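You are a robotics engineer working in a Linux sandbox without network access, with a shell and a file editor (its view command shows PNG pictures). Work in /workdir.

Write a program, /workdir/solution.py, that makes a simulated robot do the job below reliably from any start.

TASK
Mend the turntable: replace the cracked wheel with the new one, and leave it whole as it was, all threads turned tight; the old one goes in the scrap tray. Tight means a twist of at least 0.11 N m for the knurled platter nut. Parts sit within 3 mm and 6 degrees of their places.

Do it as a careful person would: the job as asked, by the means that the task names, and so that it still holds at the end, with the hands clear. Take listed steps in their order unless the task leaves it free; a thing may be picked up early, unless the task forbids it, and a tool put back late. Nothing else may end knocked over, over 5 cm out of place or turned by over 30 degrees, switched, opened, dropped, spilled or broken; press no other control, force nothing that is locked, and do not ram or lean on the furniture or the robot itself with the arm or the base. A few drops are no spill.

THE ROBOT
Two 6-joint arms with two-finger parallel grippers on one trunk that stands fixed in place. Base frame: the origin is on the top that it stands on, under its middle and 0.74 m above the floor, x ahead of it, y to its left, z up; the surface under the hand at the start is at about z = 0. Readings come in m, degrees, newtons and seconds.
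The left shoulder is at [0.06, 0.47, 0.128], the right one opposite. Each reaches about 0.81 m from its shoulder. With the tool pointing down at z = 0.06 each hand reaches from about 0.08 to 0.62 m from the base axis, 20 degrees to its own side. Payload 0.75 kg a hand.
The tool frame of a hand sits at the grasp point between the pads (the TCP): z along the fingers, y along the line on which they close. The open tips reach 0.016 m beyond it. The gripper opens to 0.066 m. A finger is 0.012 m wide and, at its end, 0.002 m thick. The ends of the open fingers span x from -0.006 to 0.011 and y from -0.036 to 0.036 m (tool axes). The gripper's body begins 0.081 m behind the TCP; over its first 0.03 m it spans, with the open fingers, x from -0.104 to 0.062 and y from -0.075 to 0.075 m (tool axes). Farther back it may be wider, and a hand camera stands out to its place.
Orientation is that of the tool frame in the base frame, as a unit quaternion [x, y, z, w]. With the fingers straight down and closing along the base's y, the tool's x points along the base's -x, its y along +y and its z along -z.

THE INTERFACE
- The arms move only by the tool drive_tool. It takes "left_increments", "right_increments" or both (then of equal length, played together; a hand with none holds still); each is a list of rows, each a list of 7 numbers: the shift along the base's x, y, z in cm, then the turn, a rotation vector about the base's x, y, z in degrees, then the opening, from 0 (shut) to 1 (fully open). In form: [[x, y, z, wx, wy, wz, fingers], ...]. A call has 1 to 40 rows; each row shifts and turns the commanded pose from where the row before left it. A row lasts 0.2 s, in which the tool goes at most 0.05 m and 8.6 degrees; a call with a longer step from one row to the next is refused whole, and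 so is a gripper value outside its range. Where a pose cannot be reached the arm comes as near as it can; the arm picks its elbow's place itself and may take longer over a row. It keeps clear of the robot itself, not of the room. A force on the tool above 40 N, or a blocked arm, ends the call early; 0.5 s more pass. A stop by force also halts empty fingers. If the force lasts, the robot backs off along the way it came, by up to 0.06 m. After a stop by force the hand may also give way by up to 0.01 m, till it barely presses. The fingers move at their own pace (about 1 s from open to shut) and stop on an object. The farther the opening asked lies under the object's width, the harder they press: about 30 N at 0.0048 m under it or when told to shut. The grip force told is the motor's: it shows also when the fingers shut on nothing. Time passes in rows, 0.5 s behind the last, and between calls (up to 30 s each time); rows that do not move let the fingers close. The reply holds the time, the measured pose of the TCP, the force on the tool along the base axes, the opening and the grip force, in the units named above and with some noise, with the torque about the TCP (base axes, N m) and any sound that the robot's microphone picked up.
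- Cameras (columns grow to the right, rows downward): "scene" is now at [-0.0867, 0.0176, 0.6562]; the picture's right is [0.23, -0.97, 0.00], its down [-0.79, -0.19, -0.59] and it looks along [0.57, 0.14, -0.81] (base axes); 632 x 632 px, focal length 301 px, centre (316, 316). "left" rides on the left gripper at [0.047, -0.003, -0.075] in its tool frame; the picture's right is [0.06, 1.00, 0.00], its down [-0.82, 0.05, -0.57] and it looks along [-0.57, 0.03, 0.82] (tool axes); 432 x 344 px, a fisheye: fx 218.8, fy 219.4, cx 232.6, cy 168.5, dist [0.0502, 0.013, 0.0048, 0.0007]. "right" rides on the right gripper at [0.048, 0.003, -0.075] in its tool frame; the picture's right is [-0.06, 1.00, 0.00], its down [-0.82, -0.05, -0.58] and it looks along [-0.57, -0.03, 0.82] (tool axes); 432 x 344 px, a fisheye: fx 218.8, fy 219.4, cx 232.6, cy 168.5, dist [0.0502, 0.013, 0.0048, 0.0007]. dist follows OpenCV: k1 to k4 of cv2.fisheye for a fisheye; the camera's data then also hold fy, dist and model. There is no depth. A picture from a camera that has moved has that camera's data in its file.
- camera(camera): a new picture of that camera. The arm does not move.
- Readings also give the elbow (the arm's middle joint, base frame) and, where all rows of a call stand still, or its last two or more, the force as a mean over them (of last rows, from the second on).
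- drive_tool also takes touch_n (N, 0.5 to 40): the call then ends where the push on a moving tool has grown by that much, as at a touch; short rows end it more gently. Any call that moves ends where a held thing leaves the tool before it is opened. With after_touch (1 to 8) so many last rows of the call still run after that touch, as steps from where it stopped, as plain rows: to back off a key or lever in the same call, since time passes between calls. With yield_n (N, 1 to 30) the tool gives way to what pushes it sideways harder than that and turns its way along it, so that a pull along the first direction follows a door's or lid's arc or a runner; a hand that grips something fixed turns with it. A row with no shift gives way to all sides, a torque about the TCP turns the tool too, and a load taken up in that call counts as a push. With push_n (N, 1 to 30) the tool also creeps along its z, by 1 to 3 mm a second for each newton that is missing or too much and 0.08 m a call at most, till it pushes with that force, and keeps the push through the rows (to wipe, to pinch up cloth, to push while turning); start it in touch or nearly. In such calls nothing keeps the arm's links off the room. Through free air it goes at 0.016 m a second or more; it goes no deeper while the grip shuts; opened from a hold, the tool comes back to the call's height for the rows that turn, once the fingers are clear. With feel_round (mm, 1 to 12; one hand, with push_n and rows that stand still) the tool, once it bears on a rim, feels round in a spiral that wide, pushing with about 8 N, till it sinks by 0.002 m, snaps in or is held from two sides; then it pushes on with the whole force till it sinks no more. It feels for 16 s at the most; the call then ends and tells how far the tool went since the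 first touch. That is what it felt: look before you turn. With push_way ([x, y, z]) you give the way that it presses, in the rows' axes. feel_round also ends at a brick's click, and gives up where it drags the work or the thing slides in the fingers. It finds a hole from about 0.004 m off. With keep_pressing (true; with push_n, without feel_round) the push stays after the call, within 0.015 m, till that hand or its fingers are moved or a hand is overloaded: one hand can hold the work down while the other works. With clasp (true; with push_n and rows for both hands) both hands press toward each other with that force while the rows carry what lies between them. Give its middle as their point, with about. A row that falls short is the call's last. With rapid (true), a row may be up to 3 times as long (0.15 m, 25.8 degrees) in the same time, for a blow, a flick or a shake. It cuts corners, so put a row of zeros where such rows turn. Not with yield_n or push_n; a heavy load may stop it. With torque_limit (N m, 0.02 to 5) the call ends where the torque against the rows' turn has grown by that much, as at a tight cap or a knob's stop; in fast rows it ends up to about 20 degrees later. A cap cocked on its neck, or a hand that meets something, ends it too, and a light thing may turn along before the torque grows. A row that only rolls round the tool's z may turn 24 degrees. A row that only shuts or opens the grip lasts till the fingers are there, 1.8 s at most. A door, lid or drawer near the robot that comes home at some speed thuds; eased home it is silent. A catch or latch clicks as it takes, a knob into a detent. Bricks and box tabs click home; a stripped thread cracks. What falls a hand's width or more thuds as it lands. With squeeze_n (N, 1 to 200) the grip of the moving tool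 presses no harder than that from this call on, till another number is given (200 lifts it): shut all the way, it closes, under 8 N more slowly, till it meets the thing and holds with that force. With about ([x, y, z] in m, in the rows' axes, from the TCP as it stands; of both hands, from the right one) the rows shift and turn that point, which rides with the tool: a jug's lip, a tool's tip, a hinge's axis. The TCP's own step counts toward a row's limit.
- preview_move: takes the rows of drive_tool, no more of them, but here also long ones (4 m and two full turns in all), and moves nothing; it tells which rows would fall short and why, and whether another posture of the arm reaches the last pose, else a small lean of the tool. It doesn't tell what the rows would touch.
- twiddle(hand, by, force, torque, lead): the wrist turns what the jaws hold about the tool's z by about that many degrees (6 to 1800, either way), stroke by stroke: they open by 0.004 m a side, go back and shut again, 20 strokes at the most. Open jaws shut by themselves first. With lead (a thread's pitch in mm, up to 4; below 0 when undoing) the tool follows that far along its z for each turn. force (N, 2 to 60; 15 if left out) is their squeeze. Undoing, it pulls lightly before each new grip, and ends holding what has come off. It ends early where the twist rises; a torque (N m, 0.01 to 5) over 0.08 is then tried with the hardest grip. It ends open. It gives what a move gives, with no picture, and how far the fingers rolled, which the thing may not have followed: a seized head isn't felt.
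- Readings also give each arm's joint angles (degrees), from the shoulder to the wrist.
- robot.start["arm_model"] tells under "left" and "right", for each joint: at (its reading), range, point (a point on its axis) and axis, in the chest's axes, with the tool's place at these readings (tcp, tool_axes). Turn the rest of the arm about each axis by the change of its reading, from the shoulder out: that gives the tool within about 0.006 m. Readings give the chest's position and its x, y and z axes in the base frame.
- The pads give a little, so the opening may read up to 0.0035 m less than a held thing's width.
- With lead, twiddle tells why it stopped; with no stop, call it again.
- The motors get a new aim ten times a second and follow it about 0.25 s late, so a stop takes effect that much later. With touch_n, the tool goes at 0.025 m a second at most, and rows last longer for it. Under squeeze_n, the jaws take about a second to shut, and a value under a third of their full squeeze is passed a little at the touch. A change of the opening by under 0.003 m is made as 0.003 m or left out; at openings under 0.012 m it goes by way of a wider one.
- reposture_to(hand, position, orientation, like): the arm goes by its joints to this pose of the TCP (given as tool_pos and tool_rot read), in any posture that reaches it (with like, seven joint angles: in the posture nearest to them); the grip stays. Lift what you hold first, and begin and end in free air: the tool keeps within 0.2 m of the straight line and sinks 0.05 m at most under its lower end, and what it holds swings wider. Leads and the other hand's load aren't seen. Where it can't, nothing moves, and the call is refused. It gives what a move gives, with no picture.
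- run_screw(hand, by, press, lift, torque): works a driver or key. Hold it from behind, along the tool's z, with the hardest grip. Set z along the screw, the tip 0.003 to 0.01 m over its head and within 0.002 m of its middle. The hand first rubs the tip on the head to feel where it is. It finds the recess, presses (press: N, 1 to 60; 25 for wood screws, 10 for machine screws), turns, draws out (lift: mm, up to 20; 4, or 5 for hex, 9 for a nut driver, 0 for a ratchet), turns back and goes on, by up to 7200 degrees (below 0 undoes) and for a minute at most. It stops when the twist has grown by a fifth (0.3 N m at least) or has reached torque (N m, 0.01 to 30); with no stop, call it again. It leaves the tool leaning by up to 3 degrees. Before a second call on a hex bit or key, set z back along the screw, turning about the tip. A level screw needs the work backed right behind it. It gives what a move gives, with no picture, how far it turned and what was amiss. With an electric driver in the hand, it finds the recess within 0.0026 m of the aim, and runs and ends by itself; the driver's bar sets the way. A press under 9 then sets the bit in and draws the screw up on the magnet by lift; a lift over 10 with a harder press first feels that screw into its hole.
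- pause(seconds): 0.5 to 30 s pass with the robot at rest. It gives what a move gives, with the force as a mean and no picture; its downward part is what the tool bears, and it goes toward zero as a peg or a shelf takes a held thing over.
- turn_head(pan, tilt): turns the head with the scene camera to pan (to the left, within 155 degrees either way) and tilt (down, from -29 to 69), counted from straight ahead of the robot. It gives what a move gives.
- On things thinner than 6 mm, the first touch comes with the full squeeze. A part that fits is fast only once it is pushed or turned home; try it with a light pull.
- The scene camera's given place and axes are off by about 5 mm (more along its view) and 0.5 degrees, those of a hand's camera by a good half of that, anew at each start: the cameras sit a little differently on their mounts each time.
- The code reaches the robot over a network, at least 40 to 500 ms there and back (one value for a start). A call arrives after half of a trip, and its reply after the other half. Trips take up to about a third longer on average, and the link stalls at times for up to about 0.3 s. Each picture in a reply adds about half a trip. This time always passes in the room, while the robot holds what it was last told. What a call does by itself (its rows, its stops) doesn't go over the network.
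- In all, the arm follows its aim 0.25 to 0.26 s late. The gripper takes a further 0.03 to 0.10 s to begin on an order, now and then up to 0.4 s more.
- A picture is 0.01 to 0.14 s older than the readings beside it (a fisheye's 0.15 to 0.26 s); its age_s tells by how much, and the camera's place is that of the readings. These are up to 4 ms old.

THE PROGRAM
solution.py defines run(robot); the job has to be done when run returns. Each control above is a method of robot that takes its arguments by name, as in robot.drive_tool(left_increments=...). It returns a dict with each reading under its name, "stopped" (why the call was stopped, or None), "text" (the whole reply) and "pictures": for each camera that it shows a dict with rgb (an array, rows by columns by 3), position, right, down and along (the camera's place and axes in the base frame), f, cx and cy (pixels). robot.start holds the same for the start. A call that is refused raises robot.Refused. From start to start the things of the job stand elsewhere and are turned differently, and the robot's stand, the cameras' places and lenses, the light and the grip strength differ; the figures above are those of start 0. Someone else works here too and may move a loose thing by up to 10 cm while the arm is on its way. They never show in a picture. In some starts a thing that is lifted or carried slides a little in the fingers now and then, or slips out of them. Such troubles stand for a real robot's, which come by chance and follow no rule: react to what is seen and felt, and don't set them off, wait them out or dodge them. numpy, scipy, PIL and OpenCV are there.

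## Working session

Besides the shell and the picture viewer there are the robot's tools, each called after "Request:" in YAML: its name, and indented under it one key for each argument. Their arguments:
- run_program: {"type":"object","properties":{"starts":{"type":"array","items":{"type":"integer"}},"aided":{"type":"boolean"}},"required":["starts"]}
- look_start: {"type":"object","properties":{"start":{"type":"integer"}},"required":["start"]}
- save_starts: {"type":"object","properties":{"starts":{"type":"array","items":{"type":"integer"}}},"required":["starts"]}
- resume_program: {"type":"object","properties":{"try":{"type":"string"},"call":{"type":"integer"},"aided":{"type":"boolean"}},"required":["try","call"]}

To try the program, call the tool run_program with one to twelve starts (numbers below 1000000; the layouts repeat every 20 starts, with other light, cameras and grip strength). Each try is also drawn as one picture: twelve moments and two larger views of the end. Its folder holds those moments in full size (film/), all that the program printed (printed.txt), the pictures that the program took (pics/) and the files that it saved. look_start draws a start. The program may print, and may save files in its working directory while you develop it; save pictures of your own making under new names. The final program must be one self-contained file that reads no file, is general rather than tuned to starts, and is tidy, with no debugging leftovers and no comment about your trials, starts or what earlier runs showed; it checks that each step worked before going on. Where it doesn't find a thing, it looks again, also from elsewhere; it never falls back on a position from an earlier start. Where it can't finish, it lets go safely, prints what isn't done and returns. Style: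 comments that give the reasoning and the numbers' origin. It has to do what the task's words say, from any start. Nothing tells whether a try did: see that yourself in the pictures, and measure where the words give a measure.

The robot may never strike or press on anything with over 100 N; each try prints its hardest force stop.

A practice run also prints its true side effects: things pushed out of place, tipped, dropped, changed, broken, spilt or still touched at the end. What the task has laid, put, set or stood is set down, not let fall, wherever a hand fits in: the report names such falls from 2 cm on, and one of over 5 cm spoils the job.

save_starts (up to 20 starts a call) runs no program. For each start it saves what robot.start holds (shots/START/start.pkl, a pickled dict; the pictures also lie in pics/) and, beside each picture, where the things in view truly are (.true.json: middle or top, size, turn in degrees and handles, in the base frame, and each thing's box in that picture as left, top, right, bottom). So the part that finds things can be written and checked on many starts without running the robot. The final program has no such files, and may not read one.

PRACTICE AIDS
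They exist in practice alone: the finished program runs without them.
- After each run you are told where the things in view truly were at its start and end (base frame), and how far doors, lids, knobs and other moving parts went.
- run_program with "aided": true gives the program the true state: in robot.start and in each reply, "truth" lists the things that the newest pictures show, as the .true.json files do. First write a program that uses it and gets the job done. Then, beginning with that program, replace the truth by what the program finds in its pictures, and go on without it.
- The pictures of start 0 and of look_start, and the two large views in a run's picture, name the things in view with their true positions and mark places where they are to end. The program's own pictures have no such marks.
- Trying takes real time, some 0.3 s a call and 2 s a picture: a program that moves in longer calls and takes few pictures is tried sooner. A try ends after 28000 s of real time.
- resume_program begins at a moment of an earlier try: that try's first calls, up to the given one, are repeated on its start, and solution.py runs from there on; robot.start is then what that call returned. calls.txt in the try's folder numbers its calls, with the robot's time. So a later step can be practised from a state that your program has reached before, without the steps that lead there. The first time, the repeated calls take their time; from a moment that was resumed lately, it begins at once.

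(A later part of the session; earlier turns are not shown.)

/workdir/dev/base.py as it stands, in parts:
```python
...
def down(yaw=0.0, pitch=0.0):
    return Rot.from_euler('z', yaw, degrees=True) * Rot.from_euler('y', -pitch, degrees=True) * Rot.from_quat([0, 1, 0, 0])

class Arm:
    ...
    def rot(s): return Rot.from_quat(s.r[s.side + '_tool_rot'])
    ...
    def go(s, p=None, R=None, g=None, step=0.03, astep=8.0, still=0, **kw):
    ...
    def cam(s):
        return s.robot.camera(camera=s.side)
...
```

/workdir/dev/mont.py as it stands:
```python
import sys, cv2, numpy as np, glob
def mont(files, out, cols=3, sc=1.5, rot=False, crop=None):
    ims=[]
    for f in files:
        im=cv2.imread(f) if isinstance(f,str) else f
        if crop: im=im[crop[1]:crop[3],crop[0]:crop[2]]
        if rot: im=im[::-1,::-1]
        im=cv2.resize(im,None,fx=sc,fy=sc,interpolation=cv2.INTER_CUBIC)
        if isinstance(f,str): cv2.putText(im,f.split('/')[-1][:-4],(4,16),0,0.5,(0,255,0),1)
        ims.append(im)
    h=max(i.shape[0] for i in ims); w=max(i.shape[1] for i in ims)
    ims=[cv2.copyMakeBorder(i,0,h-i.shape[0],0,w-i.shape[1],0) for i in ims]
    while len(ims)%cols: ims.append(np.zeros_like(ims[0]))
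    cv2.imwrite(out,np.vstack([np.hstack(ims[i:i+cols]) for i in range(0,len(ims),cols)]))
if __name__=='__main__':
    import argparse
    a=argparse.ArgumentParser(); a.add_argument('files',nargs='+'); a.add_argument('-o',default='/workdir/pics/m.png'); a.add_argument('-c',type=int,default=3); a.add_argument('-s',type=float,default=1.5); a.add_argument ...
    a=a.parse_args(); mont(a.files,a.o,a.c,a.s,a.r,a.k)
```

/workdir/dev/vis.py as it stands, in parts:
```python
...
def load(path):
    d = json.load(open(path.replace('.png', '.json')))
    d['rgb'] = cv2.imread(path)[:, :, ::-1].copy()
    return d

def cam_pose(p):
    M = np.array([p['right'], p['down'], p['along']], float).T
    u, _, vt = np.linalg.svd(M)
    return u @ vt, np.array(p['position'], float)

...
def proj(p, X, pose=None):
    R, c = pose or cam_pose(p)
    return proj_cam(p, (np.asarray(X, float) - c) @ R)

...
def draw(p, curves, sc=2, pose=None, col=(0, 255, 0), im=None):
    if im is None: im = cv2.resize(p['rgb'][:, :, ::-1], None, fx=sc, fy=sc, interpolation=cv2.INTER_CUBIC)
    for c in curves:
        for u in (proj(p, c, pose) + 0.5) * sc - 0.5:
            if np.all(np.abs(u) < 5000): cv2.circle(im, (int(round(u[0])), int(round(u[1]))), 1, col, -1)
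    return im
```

View /workdir/pics/m.png

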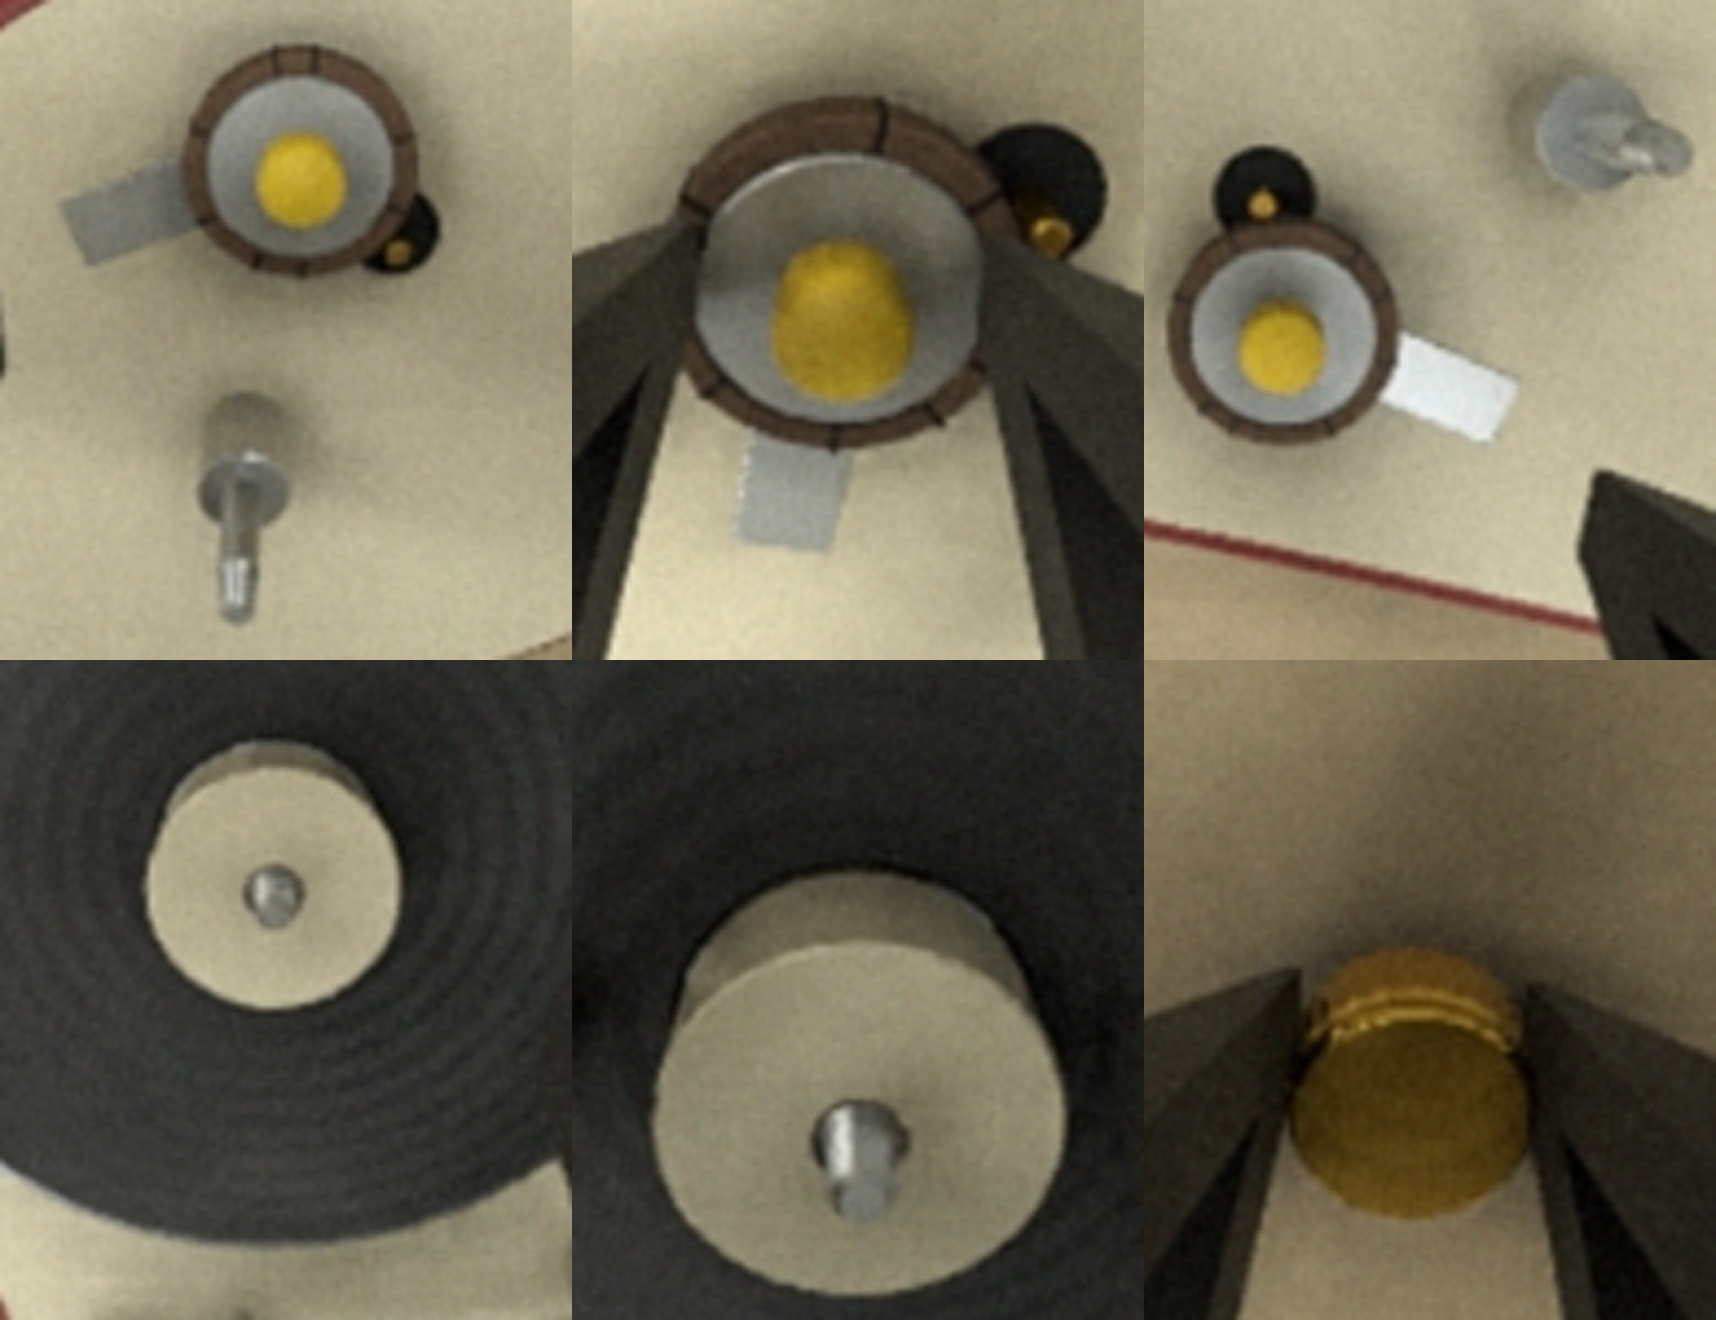

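```bash
cd /workdir; cat > dev/ba.py <<'EOF'
import sys; sys.path.insert(0,'/workdir/dev')
from vis import *
from mont import mont
def lum(p):
    if 'L' not in p: p['L']=p['rgb'].astype(np.float32)@np.array([.3,.59,.11],np.float32)
    return p['L']
def ring(c,r,z,n,cam=None,half=0):
    a=np.linspace(0,2*np.pi,n,endpoint=False); N=np.stack([np.cos(a),np.sin(a),0*a],-1)
    P=np.array([c[0],c[1],z])+r*N
    ok=np.ones(n,bool)
    if half: 
        f=np.sum(N*(cam-P),1)/np.linalg.norm(cam-P,axis=1); ok=f*half>0.03
    return P,N,ok
def rect(a,b,z,step=0.005):
    P=[];N=[]
    for s in (1,-1):
        for x in np.arange(-0.115,0.116,step): P.append([x,s*b,z]);N.append([0,s,0])
        for y in np.arange(-0.085,0.086,step): P.append([s*a,y,z]);N.append([s,0,0])
    return np.array(P),np.array(N,float),np.ones(len(P),bool)
def tang(N): return np.stack([-N[:,1],N[:,0],0*N[:,0]],-1)
def search(p,pose,P,N,ok,pol,rng,minc=18,test=None):
    u=proj(p,P,pose); t=proj(p,P+tang(N)*1e-4,pose)-u; t/=np.linalg.norm(t,axis=1,keepdims=True)
    n=np.stack([t[:,1],-t[:,0]],-1); n*=np.sign(np.sum(n*(proj(p,P+N*1e-4,pose)-u),1))[:,None]
    s=np.arange(-rng-3,rng+3.01,0.5); H,W=p['rgb'].shape[:2]
    pr=0
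    for k in (-1,0,1):
        q=u[:,None]+s[None,:,None]*n[:,None]+k*t[:,None]
        pr=pr+np.stack([ndimage.map_coordinates(p['rgb'][...,c].astype(np.float32),[q[...,1],q[...,0]],order=1,mode='nearest') for c in range(3)],-1)/3
    L=pr@np.array([.3,.59,.11])
    g=ndimage.gaussian_filter1d(L,1.2,axis=1,order=1)*pol
    sc=g.copy()
    if test is not None:
        sc=sc*test(np.roll(pr,4,1),np.roll(pr,-4,1))
    sc[:,:6]=0; sc[:,-6:]=0
    i=np.argmax(sc,1); j=np.arange(len(P)); i=np.clip(i,6,len(s)-7)
    a,b,c=g[j,i-1],g[j,i],g[j,i+1]; d=np.clip(0.5*(a-c)/np.minimum(a-2*b+c,-1e-6),-1,1)
    good=ok&(sc[j,i]*6>minc)&(b>=a)&(b>=c)&(u[:,0]>4)&(u[:,0]<W-5)&(u[:,1]>4)&(u[:,1]<H-5)
    m=u+(s[i]+d*0.5)[:,None]*n
    return m,n,good
red=lambda c:(c[...,0]>1.35*c[...,1])&(c[...,0]>45)
cream=lambda c:(c[...,0]<1.2*c[...,1])&(c[...,1]>85)
M0=dict(a=.125,b=.095,zd=.056,px=-.026,py=0,wx=-.063,wy=-.047,rw=.02,zw=.069,rg=.0155,zg=.0695,rm=.083,zm=.081,rh=.018,zh=.105,mx=-.08,my=-.031,rp=.009,zp=.058,rb=.008,zb=.075,zwb=.061,rc=.007,zc=.079)
def feats(M,kind,cam):
    F={'deck':(rect(M['a'],M['b'],M['zd']),-1,lambda i,o:cream(i)&red(o))}
    pc=(M['px'],M['py']); w=(M['wx'],M['wy'])
    if 'p' in kind:
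        F['mat']=(ring(pc,M['rm'],M['zm'],120),1,lambda i,o:(i[...,1]>35)&(i[...,1]<90)&(o[...,1]>80))
        F['hub']=(ring(pc,M['rh'],M['zh'],60,cam,-1),-1,lambda i,o:(i[...,1]>90)&(i[...,2]>0.6*i[...,0])&(o[...,1]<80)&(o[...,1]>33))
        F['hubb']=(ring(pc,M['rh'],M['zm'],60,cam,1),-1,lambda i,o:(i[...,1]>70)&(i[...,2]>0.6*i[...,0])&(o[...,1]<80))
    if 'w' in kind:
        F['wt']=(ring(w,M['rw'],M['zw'],60,cam,-1),1,lambda i,o:(i[...,0]>1.25*i[...,1])&cream(o))
        F['wb']=(ring(w,M['rw'],M['zwb'],60,cam,1),1,lambda i,o:(i[...,0]>1.25*i[...,1])&cream(o))
        F['wg']=(ring(w,M['rg'],M['zg'],60),-1,lambda i,o:(o[...,0]>1.25*o[...,1])&(i[...,2]>0.8*i[...,0]))
    if 'o' in kind:
        F['pul']=(ring((M['mx'],M['my']),M['rp'],M['zp'],30),1,lambda i,o:(i[...,0]<50)&cream(o))
    return F
def tocase(p,case):
    R,c=cam_pose(p); Rc=Rot.from_euler('z',case[2],degrees=True).as_matrix()
    return Rc.T@R, Rc.T@(c-[case[0],case[1],0])
def app(pose,x): return Rot.from_rotvec(x[:3]).as_matrix()@pose[0], pose[1]+x[3:]
def bundle(views,M,free,rngs=(8,5,3,2),prior=(0.05,0.02)):
    xs=np.zeros((len(views),6))
    for rng in rngs:
        obs=[]
        for v,x in zip(views,xs):
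            pose=app(v['pose0'],x); F=feats(M,v['kind'],pose[1])
            obs.append({k:search(v['p'],pose,*f[0],f[1],rng,test=f[2]) for k,f in F.items()})
        fr=free if rng<=5 else []
        def res(z,split=False):
            m=dict(M); m.update(zip(fr,z[:len(fr)])); out=[]; X=z[len(fr):].reshape(-1,6)
            for v,x,o in zip(views,X,obs):
                pose=app(v['pose0'],x); F=feats(m,v['kind'],pose[1]); d={}
                for k,(mm,n,g) in o.items(): d[k]=np.sum((proj(v['p'],F[k][0][0][g],pose)-mm[g])*n[g],1)
                out.append(d)
            if split: return out
            return np.concatenate([r for d in out for r in d.values()]+[(X/([prior[0]]*3+[prior[1]]*3)).ravel()*0.3])
        z=np.r_[[M[k] for k in fr],xs.ravel()]
        s=least_squares(res,z,loss='soft_l1' if rng>3 else 'cauchy',f_scale=0.4,x_scale=1e-3,max_nfev=15)
        M=dict(M); M.update(zip(fr,s.x[:len(fr)])); xs=s.x[len(fr):].reshape(-1,6)
    return M,xs,res(s.x,True),obs
if __name__=='__main__':
    views=[]
    for f,k in [('002_start0/pics/015_left','p'),('002_start0/pics/017_left','p'),('003_start0/pics/002_left','p'),('003_start0/pics/027_left','p'),('004_start0/pics/062_left','p'),('004_start0/pics/087_left','wo'),('004_start0/pics/091_left','wo'),('005_start0/pics/095_left','wo'),('005_start0/pics/097_left','wo'),('005_start0/pics/099_left','wo'),('005_start0/pics/104_left','wo'),('005_start0/pics/108_left','wo')]:
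        p=load('/workdir/runs/'+f+'.png'); views.append(dict(p=p,kind=k,name=f,pose0=tocase(p,(0.259,0.189,-43))))
    M,xs,r,obs=bundle(views,M0,['a','b','zd','wx','wy','rg','zg','rm','zm','rh','mx','my','rp','zp','py','zwb'],rngs=(10,8,5,4,3,2))
    print({k:round(float(v)*1000,2) for k,v in M.items()})
    ims=[]
    for v,x,d,o in zip(views,xs,r,obs):
        print(v['name'],np.round(np.degrees(x[:3]),2),np.round(x[3:]*1000,1),{k:(len(e),round(float(np.median(e)),2),round(float(np.median(np.abs(e))),2)) for k,e in d.items() if len(e)})
        pose=app(v['pose0'],x); F=feats(M,v['kind'],pose[1])
        ims.append(draw(v['p'],[f[0][0][o[k][2]] for k,f in F.items()],pose=pose))
    mont([ims[i] for i in (0,2,5,8)],'/workdir/pics/m.png',2,1)
EOF
time python3 dev/ba.py
```

```text
{'a': 122.35, 'b': 92.07, 'zd': 59.24, 'px': -26.0, 'py': 0.68, 'wx': -63.15, 'wy': -47.09, 'rw': 20.0, 'zw': 69.0, 'rg': 15.76, 'zg': 69.44, 'rm': 81.45, 'zm': 88.69, 'rh': 19.42, 'zh': 105.0, 'mx': -71.69, 'my': -25.85, 'rp': 8.78, 'zp': 59.23, 'rb': 8.0, 'zb': 75.0, 'zwb': 62.81, 'rc': 7.0, 'zc': 79.0}
002_start0/pics/015_left [ 0.64  0.79 -0.33] [3.8 4.3 1.3] {'deck': (70, 0.05, 0.1), 'mat': (88, -0.06, 0.18), 'hub': (7, 0.01, 0.06), 'hubb': (17, -0.12, 0.19)}
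002_start0/pics/017_left [ 0.82  0.51 -0.27] [2.2 3.3 0.9] {'deck': (52, 0.05, 0.09), 'mat': (77, -0.03, 0.17), 'hub': (4, 0.51, 0.51), 'hubb': (20, -0.0, 0.18)}
003_start0/pics/002_left [ 0.87 -0.02  0.  ] [3.4 1.6 1.2] {'deck': (60, -0.08, 0.08), 'mat': (98, 0.08, 0.19), 'hub': (32, 0.04, 0.09), 'hubb': (18, -0.09, 0.28)}
003_start0/pics/027_left [ 0.02 -0.27 -0.26] [-2.9  2.6  0.9] {'deck': (47, 0.04, 0.12), 'mat': (70, -0.03, 0.17), 'hub': (12, 0.45, 0.47), 'hubb': (19, -0.06, 0.11)}
004_start0/pics/062_left [ 0.88 -0.09 -0.14] [2.8 1.7 1.1] {'deck': (39, -0.06, 0.09), 'mat': (77, 0.04, 0.22), 'hub': (30, 0.06, 0.18), 'hubb': (17, -0.22, 0.23)}
004_start0/pics/087_left [ 1.48 -0.16 -0.04] [ 2.5 -1.   0.9] {'deck': (68, 0.0, 0.05), 'wt': (1, 0.14, 0.14), 'wb': (2, -0.2, 0.2), 'wg': (1, 0.12, 0.12), 'pul': (20, 0.04, 0.04)}
004_start0/pics/091_left [ 1.53 -0.35 -0.1 ] [ 1.9 -0.9  0.4] {'deck': (66, 0.01, 0.04), 'wt': (18, -0.06, 0.09), 'wg': (21, 0.08, 0.11), 'pul': (19, -0.09, 0.1)}
005_start0/pics/095_left [ 1.26  0.08 -0.3 ] [4.  0.2 0.3] {'deck': (81, -0.03, 0.07), 'wt': (16, 0.06, 0.07), 'wb': (9, -0.01, 0.04), 'wg': (26, 0.02, 0.09), 'pul': (19, 0.07, 0.07)}
005_start0/pics/097_left [ 1.38  0.12 -0.13] [ 0.3  0.9 -1.4] {'deck': (69, -0.01, 0.04), 'wt': (21, -0.05, 0.08), 'wb': (7, 0.11, 0.13), 'wg': (28, 0.08, 0.14), 'pul': (17, 0.03, 0.08)}
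005_start0/pics/099_left [ 0.76 -0.7  -0.03] [ 0.9 -1.8  0.8] {'deck': (46, -0.01, 0.06), 'wt': (10, -0.01, 0.06), 'wb': (4, -0.32, 0.32), 'wg': (9, 0.02, 0.15), 'pul': (19, -0.02, 0.07)}
005_start0/pics/104_left [ 0.84  0.09 -0.3 ] [2.7 1.5 0.1] {'deck': (60, -0.01, 0.05), 'wt': (13, -0.06, 0.15), 'wb': (11, 0.02, 0.04), 'wg': (28, 0.03, 0.11), 'pul': (16, 0.03, 0.04)}
005_start0/pics/108_left [ 0.69  0.81 -0.65] [3.8 1.6 0.4] {'deck': (45, 0.06, 0.12), 'wt': (12, 0.04, 0.14), 'wb': (6, -0.06, 0.07), 'wg': (20, -0.19, 0.22), 'pul': (16, -0.09, 0.1)}
real	0m23.008s
user	0m29.311s
sys	0m0.226s
```

```bash
cd /workdir
python3 - <<'EOF'
import pickle, numpy as np
from scipy.spatial.transform import Rotation as Rot
for i in range(0,20,3):
    s=pickle.load(open(f'/workdir/shots/{i}/start.pkl','rb'))
    for h in ('left','right'):
        p=s['pictures'][h]; R=Rot.from_quat(s[h+'_tool_rot']).as_matrix()
        print(i,h,np.round(R.T@(p['position']-s[h+'_tool_pos'])*1000,1),np.round(R.T@p['along'],3),np.round(R.T@p['right'],3),p['f'],p['fy'],p['cx'],p['cy'],p['dist'],s['pictures']['scene']['f'])
EOF
cat dev/base.py > solution.py; cat >> solution.py <<'EOF'

def run(robot):
    T = {t['name']: t for t in robot.start['truth']}
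    log = []
    L = Arm(robot, 'left'); R = Arm(robot, 'right')
    def shot(A, tag):
        p = A.cam()['pictures'][A.side]
        log.append(dict(tag=tag, side=A.side, pic=p, r={k: v for k, v in A.r.items() if k not in ('pictures',)}, cp=A.cp, cr=A.cr.as_quat()))
    c = np.array(T['platter']['centre']) * [1, 1, 0]
    Z = np.array([0, 0, 1.0])
    az = np.degrees(np.arctan2(c[1] - 0.47, c[0] - 0.06))
    R.go([0.3, -0.4, 0.2], down(10), step=0.045)
    for g in (1.0, 0.7, 0.4):
        R.go(g=g, still=1); shot(R, 'fing')
    L.go(c + Z * 0.2, down(az), step=0.045); shot(L, 'case')
    L.go(c + Z * 0.16, down(az)); shot(L, 'case')
    L.go(c + Z * 0.16, down(az + 90)); shot(L, 'case')
    L.go(c + Z * 0.16, down(az)); shot(L, 'case')
    L.go(c + Z * 0.16, down(az - 90)); shot(L, 'case')
    L.go(c + Z * 0.16, down(az)); shot(L, 'case')
    u = np.array([np.cos(np.radians(az)), np.sin(np.radians(az)), 0]); v = np.cross(Z, u)
    L.go(c + Z * 0.16 + v * 0.1, down(az)); shot(L, 'case')
    L.go(c + Z * 0.16 - v * 0.05, down(az)); shot(L, 'case')
    L.go(c + Z * 0.16 - u * 0.08, down(az)); shot(L, 'case')
    L.go(c + Z * 0.16 + u * 0.04, down(az)); shot(L, 'case')
    L.go([0.3, 0.5, 0.2], down(10), step=0.045)
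    for g in (1.0, 0.7, 0.4):
        L.go(g=g, still=1); shot(L, 'fing')
    pickle.dump(dict(log=log, T=T, model=robot.start['arm_model']), open('log.pkl', 'wb'))
EOF
```

```text
0 left [ 48.1  -3.3 -75.2] [-0.572  0.034  0.82 ] [0.06  0.998 0.   ] 218.8 219.4 232.6 168.5 [0.0502 0.013  0.0048 0.0007] 300.7
0 right [ 47.7   3.6 -75.9] [-0.573 -0.035  0.819] [-0.06   0.998  0.001] 218.8 219.4 232.6 168.5 [0.0502 0.013  0.0048 0.0007] 300.7
3 left [ 48.1  -2.7 -75.2] [-0.574  0.035  0.818] [ 0.06   0.998 -0.   ] 218.8 219.4 232.6 168.5 [0.0502 0.013  0.0048 0.0007] 261.6
3 right [ 47.3   3.7 -75.5] [-0.575 -0.035  0.817] [-0.06   0.998  0.001] 218.8 219.4 232.6 168.5 [0.0502 0.013  0.0048 0.0007] 261.6
6 left [ 48.1  -2.9 -75.4] [-0.573  0.036  0.819] [ 0.061  0.998 -0.001] 218.8 219.4 232.6 168.5 [0.0502 0.013  0.0048 0.0007] 289.4
6 right [ 47.4   3.5 -75.6] [-0.573 -0.034  0.819] [-0.06   0.998 -0.001] 218.8 219.4 232.6 168.5 [0.0502 0.013  0.0048 0.0007] 289.4
9 left [ 48.2  -2.9 -75.3] [-0.573  0.034  0.819] [0.061 0.998 0.001] 218.8 219.4 232.6 168.5 [0.0502 0.013  0.0048 0.0007] 289.2
9 right [ 47.5   3.2 -75.9] [-0.573 -0.033  0.819] [-0.059  0.998 -0.001] 218.8 219.4 232.6 168.5 [0.0502 0.013  0.0048 0.0007] 289.2
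12 left [ 48.2  -3.  -75.2] [-0.573  0.035  0.819] [ 0.059  0.998 -0.001] 218.8 219.4 232.6 168.5 [0.0502 0.013  0.0048 0.0007] 275.6
12 right [ 47.4   3.7 -75.8] [-0.574 -0.035  0.818] [-0.062  0.998 -0.001] 218.8 219.4 232.6 168.5 [0.0502 0.013  0.0048 0.0007] 275.6
15 left [ 48.5  -2.9 -74.9] [-0.573  0.033  0.819] [0.059 0.998 0.   ] 218.8 219.4 232.6 168.5 [0.0502 0.013  0.0048 0.0007] 265.4
15 right [ 47.6   3.8 -75.9] [-0.573 -0.035  0.819] [-0.06   0.998 -0.   ] 218.8 219.4 232.6 168.5 [0.0502 0.013  0.0048 0.0007] 265.4
18 left [ 48.4  -2.9 -75.3] [-0.574  0.035  0.818] [ 0.059  0.998 -0.001] 218.8 219.4 232.6 168.5 [0.0502 0.013  0.0048 0.0007] 289.8
18 right [ 47.7   3.2 -75.6] [-0.574 -0.034  0.818] [-0.06   0.998 -0.001] 218.8 219.4 232.6 168.5 [0.0502 0.013  0.0048 0.0007] 289.8
```

Request:
run_program:
  starts: [1,2,3,5,8,13]
  aided: true

```text
start 1: the program ran to its end; ended at 36 s after 34 calls; force stops 0; side effects: none; picture: runs/006_start1/film.png
truly, at the start (base frame, m): turntable case middle [0.215, 0.178, 0.057], turned -61.0 degrees; new wheel middle [0.151, -0.075, 0.004], turned 104.0 degrees; platter middle [0.203, 0.201, 0.084], turned -61.0 degrees; knurled platter nut middle [0.203, 0.201, 0.113], turned -61.0 degrees; scrap tray top [0.275, -0.165, 0.004], turned 114.0 degrees; scrap tray middle [0.275, -0.165, 0.011], turned 114.0 degrees; service leaflet middle [0.503, 0.102, 0.133], turned -92.0 degrees
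truly, at the end (base frame, m): turntable case middle [0.215, 0.178, 0.057], turned -61.0 degrees; new wheel middle [0.151, -0.075, 0.004], turned 104.0 degrees; platter middle [0.203, 0.201, 0.084], turned -61.0 degrees; knurled platter nut middle [0.203, 0.201, 0.113], turned -61.0 degrees; scrap tray top [0.275, -0.165, 0.004], turned 114.0 degrees; scrap tray middle [0.275, -0.165, 0.011], turned 114.0 degrees

start 2: the program ran to its end; ended at 33 s after 34 calls; force stops 0; side effects: none; picture: runs/006_start2/film.png
truly, at the start (base frame, m): turntable case middle [0.258, 0.226, 0.057], turned -87.0 degrees; new wheel middle [0.194, -0.049, 0.004], turned 106.0 degrees; platter middle [0.257, 0.252, 0.084], turned -87.0 degrees; knurled platter nut middle [0.257, 0.252, 0.113], turned -87.0 degrees; scrap tray top [0.359, -0.007, 0.004], turned 55.0 degrees; service leaflet middle [0.579, 0.154, 0.133], turned -83.0 degrees
truly, at the end (base frame, m): turntable case middle [0.258, 0.226, 0.057], turned -87.0 degrees; new wheel middle [0.194, -0.049, 0.004], turned 106.0 degrees; platter middle [0.257, 0.252, 0.084], turned -87.0 degrees; knurled platter nut middle [0.257, 0.252, 0.113], turned -87.0 degrees; scrap tray top [0.359, -0.007, 0.004], turned 55.0 degrees; scrap tray middle [0.359, -0.007, 0.011], turned 55.0 degrees

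start 3: the program ran to its end; ended at 42 s after 34 calls; force stops 0; side effects: none; picture: runs/006_start3/film.png
truly, at the start (base frame, m): turntable case middle [0.389, 0.087, 0.057], turned -84.0 degrees; new wheel middle [0.175, -0.154, 0.004], turned 60.0 degrees; platter middle [0.387, 0.113, 0.084], turned -84.0 degrees; knurled platter nut middle [0.387, 0.113, 0.113], turned -84.0 degrees; scrap tray top [0.356, -0.166, 0.004], turned -31.0 degrees; scrap tray middle [0.356, -0.166, 0.011], turned -31.0 degrees; service leaflet middle [0.662, 0.108, 0.133], turned -86.0 degrees
truly, at the end (base frame, m): turntable case middle [0.389, 0.087, 0.057], turned -84.0 degrees; new wheel middle [0.175, -0.154, 0.004], turned 60.0 degrees; platter middle [0.387, 0.113, 0.084], turned -84.0 degrees; knurled platter nut middle [0.387, 0.113, 0.113], turned -84.0 degrees; scrap tray top [0.356, -0.166, 0.004], turned -31.0 degrees; scrap tray middle [0.356, -0.166, 0.011], turned -31.0 degrees

start 5: the program ran to its end; ended at 36 s after 34 calls; force stops 0; side effects: none; picture: runs/006_start5/film.png
truly, at the start (base frame, m): turntable case middle [0.26, 0.121, 0.057], turned -85.0 degrees; new wheel middle [0.261, -0.193, 0.004], turned -26.0 degrees; platter middle [0.257, 0.147, 0.084], turned -85.0 degrees; knurled platter nut middle [0.257, 0.147, 0.113], turned -85.0 degrees; scrap tray top [0.431, -0.101, 0.004], turned -90.0 degrees; scrap tray middle [0.431, -0.101, 0.011], turned -90.0 degrees; service leaflet middle [0.651, 0.155, 0.133], turned -82.0 degrees
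truly, at the end (base frame, m): turntable case middle [0.26, 0.121, 0.057], turned -85.0 degrees; new wheel middle [0.261, -0.193, 0.004], turned -26.0 degrees; platter middle [0.257, 0.147, 0.084], turned -85.0 degrees; knurled platter nut middle [0.257, 0.147, 0.113], turned -85.0 degrees; scrap tray top [0.431, -0.101, 0.004], turned -90.0 degrees; scrap tray middle [0.431, -0.101, 0.011], turned -90.0 degrees

start 8: the program ran to its end; ended at 36 s after 34 calls; force stops 0; side effects: none; picture: runs/006_start8/film.png
truly, at the start (base frame, m): turntable case middle [0.27, 0.054, 0.057], turned -142.0 degrees; new wheel middle [0.263, -0.293, 0.004], turned -149.0 degrees; platter middle [0.291, 0.07, 0.084], turned -142.0 degrees; knurled platter nut middle [0.291, 0.07, 0.113], turned -142.0 degrees; scrap tray top [0.378, -0.281, 0.004], turned -71.0 degrees; scrap tray middle [0.378, -0.281, 0.011], turned -71.0 degrees; service leaflet middle [0.591, 0.052, 0.133], turned -92.0 degrees
truly, at the end (base frame, m): turntable case middle [0.27, 0.054, 0.057], turned -142.0 degrees; new wheel middle [0.263, -0.293, 0.004], turned -149.0 degrees; platter middle [0.291, 0.07, 0.084], turned -142.0 degrees; knurled platter nut middle [0.291, 0.07, 0.113], turned -142.0 degrees; scrap tray top [0.378, -0.281, 0.004], turned -71.0 degrees; scrap tray middle [0.378, -0.281, 0.011], turned -71.0 degrees

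start 13: the program ran to its end; ended at 41 s after 34 calls; force stops 0; side effects: none; picture: runs/006_start13/film.png
truly, at the start (base frame, m): turntable case middle [0.281, 0.156, 0.057], turned -156.0 degrees; new wheel middle [0.306, -0.066, 0.004], turned 123.0 degrees; platter middle [0.305, 0.166, 0.084], turned -156.0 degrees; knurled platter nut middle [0.305, 0.166, 0.113], turned -156.0 degrees; scrap tray top [0.339, -0.203, 0.004], turned -120.0 degrees; scrap tray middle [0.339, -0.203, 0.011], turned -120.0 degrees; service leaflet middle [0.596, 0.045, 0.133], turned -99.0 degrees
truly, at the end (base frame, m): turntable case middle [0.281, 0.156, 0.057], turned -156.0 degrees; new wheel middle [0.306, -0.066, 0.004], turned 123.0 degrees; platter middle [0.305, 0.166, 0.084], turned -156.0 degrees; knurled platter nut middle [0.305, 0.166, 0.113], turned -156.0 degrees; scrap tray top [0.339, -0.203, 0.004], turned -120.0 degrees; scrap tray middle [0.339, -0.203, 0.011], turned -120.0 degrees
```

```bash
cd /workdir; ls runs; ls runs/006*
```

```text
002_start0
003_start0
004_start0
005_start0
006_start1
006_start13
006_start2
006_start3
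006_start5
006_start8
runs/006_start1:
calls.txt
film
film.png
log.pkl
pics
printed.txt
solution.py

runs/006_start13:
calls.txt
film
film.png
log.pkl
pics
printed.txt
solution.py

runs/006_start2:
calls.txt
film
film.png
log.pkl
pics
printed.txt
solution.py

runs/006_start3:
calls.txt
film
film.png
log.pkl
pics
printed.txt
solution.py

runs/006_start5:
calls.txt
film
film.png
log.pkl
pics
printed.txt
solution.py

runs/006_start8:
calls.txt
film
film.png
log.pkl
pics
printed.txt
solution.py
```

```bash
cd /workdir; cat > /tmp/a.py <<'EOF'
import sys; sys.path.insert(0,'/workdir/dev')
from ba import *
import pickle
M=dict(M0); M.update(a=.12235,b=.09207,zd=.05924,rm=.08145,zm=.08869,rh=.01942)
ims=[];fi=[]
for st in (1,2,3,5,8,13):
    D=pickle.load(open(f'/workdir/runs/006_start{st}/log.pkl','rb'))
    t=D['T']['turntable case']; case=(t['centre'][0],t['centre'][1],t['yaw'])
    Rc=Rot.from_euler('z',case[2],degrees=True).as_matrix()
    print('start',st)
    for k,e in enumerate([e for e in D['log'] if e['tag']=='case']):
        p=e['pic']; v=dict(p=p,kind='p',pose0=tocase(p,case))
        _,xs,r,obs=bundle([v],M,[],rngs=(20,14,8,5,3,2))
        x=xs[0]; w=Rc@x[:3]; dc=Rc@x[3:]
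        tcp=np.array(e['r']['left_tool_pos']); dt=dc+np.cross(w,tcp-p['position'])
        Rt=Rot.from_quat(e['r']['left_tool_rot']).as_matrix()
        q1=np.radians(e['r']['left_joint angles'][0]); Ra=Rot.from_euler('z',-q1).as_matrix()
        if k in (0,1,2,3,4,6,7,8,9): print('  ',k,'rot(arm frame)',np.round(np.degrees(Ra.T@w),1),'tcp',np.round(Ra.T@dt*1000,1),{k:(len(e),round(float(np.median(np.abs(e))),2)) for k,e in r[0].items() if len(e) and k in('deck','mat')})
        if k==1:
            pose=app(v['pose0'],x); F=feats(M,v['kind'],pose[1])
            im=draw(p,[f[0][0][obs[0][k][2]] for k,f in F.items()],pose=pose,sc=1)
            ims.append(draw(p,[F['mat'][0][0][::3]],pose=v['pose0'],sc=1,im=im,col=(0,0,255)))
    fi.append([e['pic']['rgb'][:,:,::-1] for e in D['log'] if e['tag']=='fing'][3])
mont(ims+fi,'/workdir/pics/m.png',4,1)
EOF
python3 /tmp/a.py
```

```text
start 1
   0 rot(arm frame) [-2.4 -0.2  1.8] tcp [ 0.7 -3.2  1. ] {'deck': (50, 0.16), 'mat': (95, 0.25)}
   1 rot(arm frame) [-2.5  0.   1.8] tcp [ 0.6 -2.5  1.5] {'deck': (35, 0.17), 'mat': (84, 0.19)}
   2 rot(arm frame) [-2.7 -0.3  1.8] tcp [-2.7  0.5  0.1] {'deck': (15, 0.04), 'mat': (81, 0.15)}
   3 rot(arm frame) [-2.4 -0.1  1.8] tcp [ 0.3 -2.7  0.5] {'deck': (36, 0.15), 'mat': (84, 0.21)}
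   4 rot(arm frame) [-2.9 -0.3  1.8] tcp [-3.3 -4.3  1.2] {'deck': (14, 0.13), 'mat': (79, 0.1)}
   6 rot(arm frame) [-1.9 -0.2  1.7] tcp [ 0.6 -4.4  2.8] {'deck': (36, 0.15), 'mat': (77, 0.11)}
   7 rot(arm frame) [-2.2 -0.3  1.8] tcp [-0.3 -2.7 -0.2] {'deck': (52, 0.11), 'mat': (99, 0.19)}
   8 rot(arm frame) [-2.5  0.2  2. ] tcp [ 2.  -3.9  2.1] {'deck': (56, 0.48), 'mat': (86, 0.17)}
   9 rot(arm frame) [-2.6 -0.3  2.1] tcp [-1.6 -2.2  1.2] {'deck': (17, 0.53), 'mat': (68, 0.35)}
start 2
   0 rot(arm frame) [-1.7 -2.7  1. ] tcp [ 4.5 -8.8  5.4] {'deck': (63, 0.07), 'mat': (88, 0.28)}
   1 rot(arm frame) [-1.8 -2.4  0.9] tcp [  5.7 -10.3   5.4] {'deck': (48, 0.08), 'mat': (78, 0.18)}
   2 rot(arm frame) [-2.2 -2.3 -0. ] tcp [ 3.  -4.2  3.4] {'deck': (27, 0.11), 'mat': (81, 0.13)}
   3 rot(arm frame) [-1.8 -2.6  1.3] tcp [  5.5 -10.1   4. ] {'deck': (45, 0.1), 'mat': (78, 0.16)}
   4 rot(arm frame) [-2.6 -3.1  0.7] tcp [ -0.7 -11.9   4.3] {'deck': (58, 0.13), 'mat': (76, 0.12)}
   6 rot(arm frame) [-0.8 -2.6  1. ] tcp [  2.2 -11.7   4.9] {'deck': (60, 0.07), 'mat': (55, 0.12)}
   7 rot(arm frame) [-1.8 -2.7  0.8] tcp [ 6.8 -9.4  3.9] {'deck': (36, 0.07), 'mat': (81, 0.22)}
   8 rot(arm frame) [-1.6 -2.1  0.6] tcp [  8.5 -11.6   6.2] {'deck': (57, 0.13), 'mat': (90, 0.25)}
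   9 rot(arm frame) [-1.5 -2.9  0.8] tcp [  2.5 -10.4   4.1] {'deck': (56, 0.06), 'mat': (64, 0.15)}
start 3
   0 rot(arm frame) [1.2 1.8 0.6] tcp [-0.3  2.8  5.5] {'deck': (80, 0.12), 'mat': (95, 0.17)}
   1 rot(arm frame) [1.2 1.9 0.5] tcp [-0.4  2.9  5.4] {'deck': (61, 0.13), 'mat': (81, 0.22)}
   2 rot(arm frame) [0.5 1.7 0.3] tcp [-1.6  5.   5.3] {'deck': (46, 0.25), 'mat': (72, 0.18)}
   3 rot(arm frame) [1.2 2.  0.4] tcp [-0.5  3.   5.5] {'deck': (54, 0.09), 'mat': (79, 0.18)}
   4 rot(arm frame) [0.4 1.5 0.4] tcp [-1.8  3.7  6.1] {'deck': (53, 0.22), 'mat': (85, 0.1)}
   6 rot(arm frame) [1.8 1.9 0.6] tcp [0.  1.3 7.9] {'deck': (59, 0.1), 'mat': (82, 0.15)}
   7 rot(arm frame) [1.  1.8 0.5] tcp [-1.1  3.9  5.1] {'deck': (40, 0.11), 'mat': (91, 0.19)}
   8 rot(arm frame) [ 1.2  2.5 -0.1] tcp [1.5 4.4 8.2] {'deck': (42, 0.17), 'mat': (81, 0.19)}
   9 rot(arm frame) [1.3 1.5 0.5] tcp [-1.4  2.3  5.7] {'deck': (61, 0.06), 'mat': (66, 0.18)}
start 5
   0 rot(arm frame) [0.7 0.5 1.7] tcp [2.2 4.9 0.1] {'deck': (76, 0.08), 'mat': (94, 0.17)}
   1 rot(arm frame) [0.6 0.6 1.1] tcp [3.  3.6 2.3] {'deck': (55, 0.11), 'mat': (77, 0.26)}
   2 rot(arm frame) [0.2 0.4 0.2] tcp [ 0.6  6.9 -1.7] {'deck': (40, 0.27), 'mat': (79, 0.23)}
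   3 rot(arm frame) [0.5 0.7 1.5] tcp [ 2.9  3.5 -1.5] {'deck': (45, 0.11), 'mat': (81, 0.22)}
   4 rot(arm frame) [0.4 0.5 1.9] tcp [-0.6  1.7 -1. ] {'deck': (51, 0.07), 'mat': (84, 0.09)}
   6 rot(arm frame) [1.4 0.8 1.1] tcp [ 2.7 -2.8 -0.3] {'deck': (55, 0.07), 'mat': (79, 0.09)}
   7 rot(arm frame) [0.2 0.6 1.3] tcp [ 2.6  9.4 -1.2] {'deck': (39, 0.09), 'mat': (86, 0.16)}
   8 rot(arm frame) [0.6 1.2 0.6] tcp [7.7 3.4 1.1] {'deck': (57, 0.17), 'mat': (86, 0.22)}
   9 rot(arm frame) [0.7 0.4 1.1] tcp [-1.3  2.8 -1.3] {'deck': (55, 0.11), 'mat': (66, 0.22)}
start 8
   0 rot(arm frame) [-1.8  2.3  0.8] tcp [-7.7  6.3  1. ] {'deck': (56, 0.15), 'mat': (111, 0.18)}
   1 rot(arm frame) [-1.9  2.7  0.7] tcp [-6.4  5.3  2.2] {'deck': (34, 0.16), 'mat': (91, 0.16)}
   2 rot(arm frame) [-2.2  2.   0. ] tcp [-4.5  3.  -0.2] {'deck': (22, 0.19), 'mat': (82, 0.18)}
   3 rot(arm frame) [-1.9  2.7  1.1] tcp [-7.   5.5 -0.5] {'deck': (35, 0.16), 'mat': (92, 0.12)}
   4 rot(arm frame) [-2.1  1.7  1.4] tcp [-5.5  8.2  0.2] {'deck': (41, 0.12), 'mat': (90, 0.13)}
   6 rot(arm frame) [-1.2  2.2  0.6] tcp [-6.7  2.9  2.3] {'deck': (61, 0.43), 'mat': (98, 0.14)}
   7 rot(arm frame) [-1.8  2.4  0.6] tcp [-7.6  6.9  0. ] {'deck': (32, 0.08), 'mat': (105, 0.14)}
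   8 rot(arm frame) [-1.8  3.1  0.8] tcp [-3.9  3.4  4. ] {'deck': (66, 0.28), 'mat': (85, 0.23)}
   9 rot(arm frame) [-1.9  2.2  0.6] tcp [-9.3  6.5  0.3] {'deck': (28, 0.21), 'mat': (67, 0.18)}
start 13
   0 rot(arm frame) [3.8 0.3 0. ] tcp [ 2.9  5.3 -1.5] {'deck': (39, 0.15), 'mat': (91, 0.22)}
   1 rot(arm frame) [ 3.5  0.5 -0.6] tcp [ 3.4  5.6 -1. ] {'deck': (25, 0.18), 'mat': (81, 0.17)}
   2 rot(arm frame) [ 3.   0.2 -0.1] tcp [-1.2  4.  -1.7] {'deck': (30, 0.14), 'mat': (76, 0.17)}
   3 rot(arm frame) [ 3.5  0.5 -0.6] tcp [ 3.4  6.  -1.7] {'deck': (26, 0.2), 'mat': (76, 0.17)}
   4 rot(arm frame) [ 3.4 -0.1 -0.4] tcp [ 5.1  1.7 -1.7] {'deck': (50, 0.23), 'mat': (84, 0.09)}
   6 rot(arm frame) [ 4.4 -0.1 -0.2] tcp [1.9 3.9 1.4] {'deck': (40, 0.15), 'mat': (80, 0.15)}
   7 rot(arm frame) [ 3.4  0.3 -0.3] tcp [ 3.4  6.3 -1.9] {'deck': (42, 0.04), 'mat': (85, 0.22)}
   8 rot(arm frame) [ 3.5  0.5 -0.8] tcp [4.1 7.6 0.1] {'deck': (52, 0.22), 'mat': (82, 0.36)}
   9 rot(arm frame) [ 3.2 -0.2 -0.5] tcp [ 1.5  5.  -2.5] {'deck': (36, 0.1), 'mat': (68, 0.27)}
```

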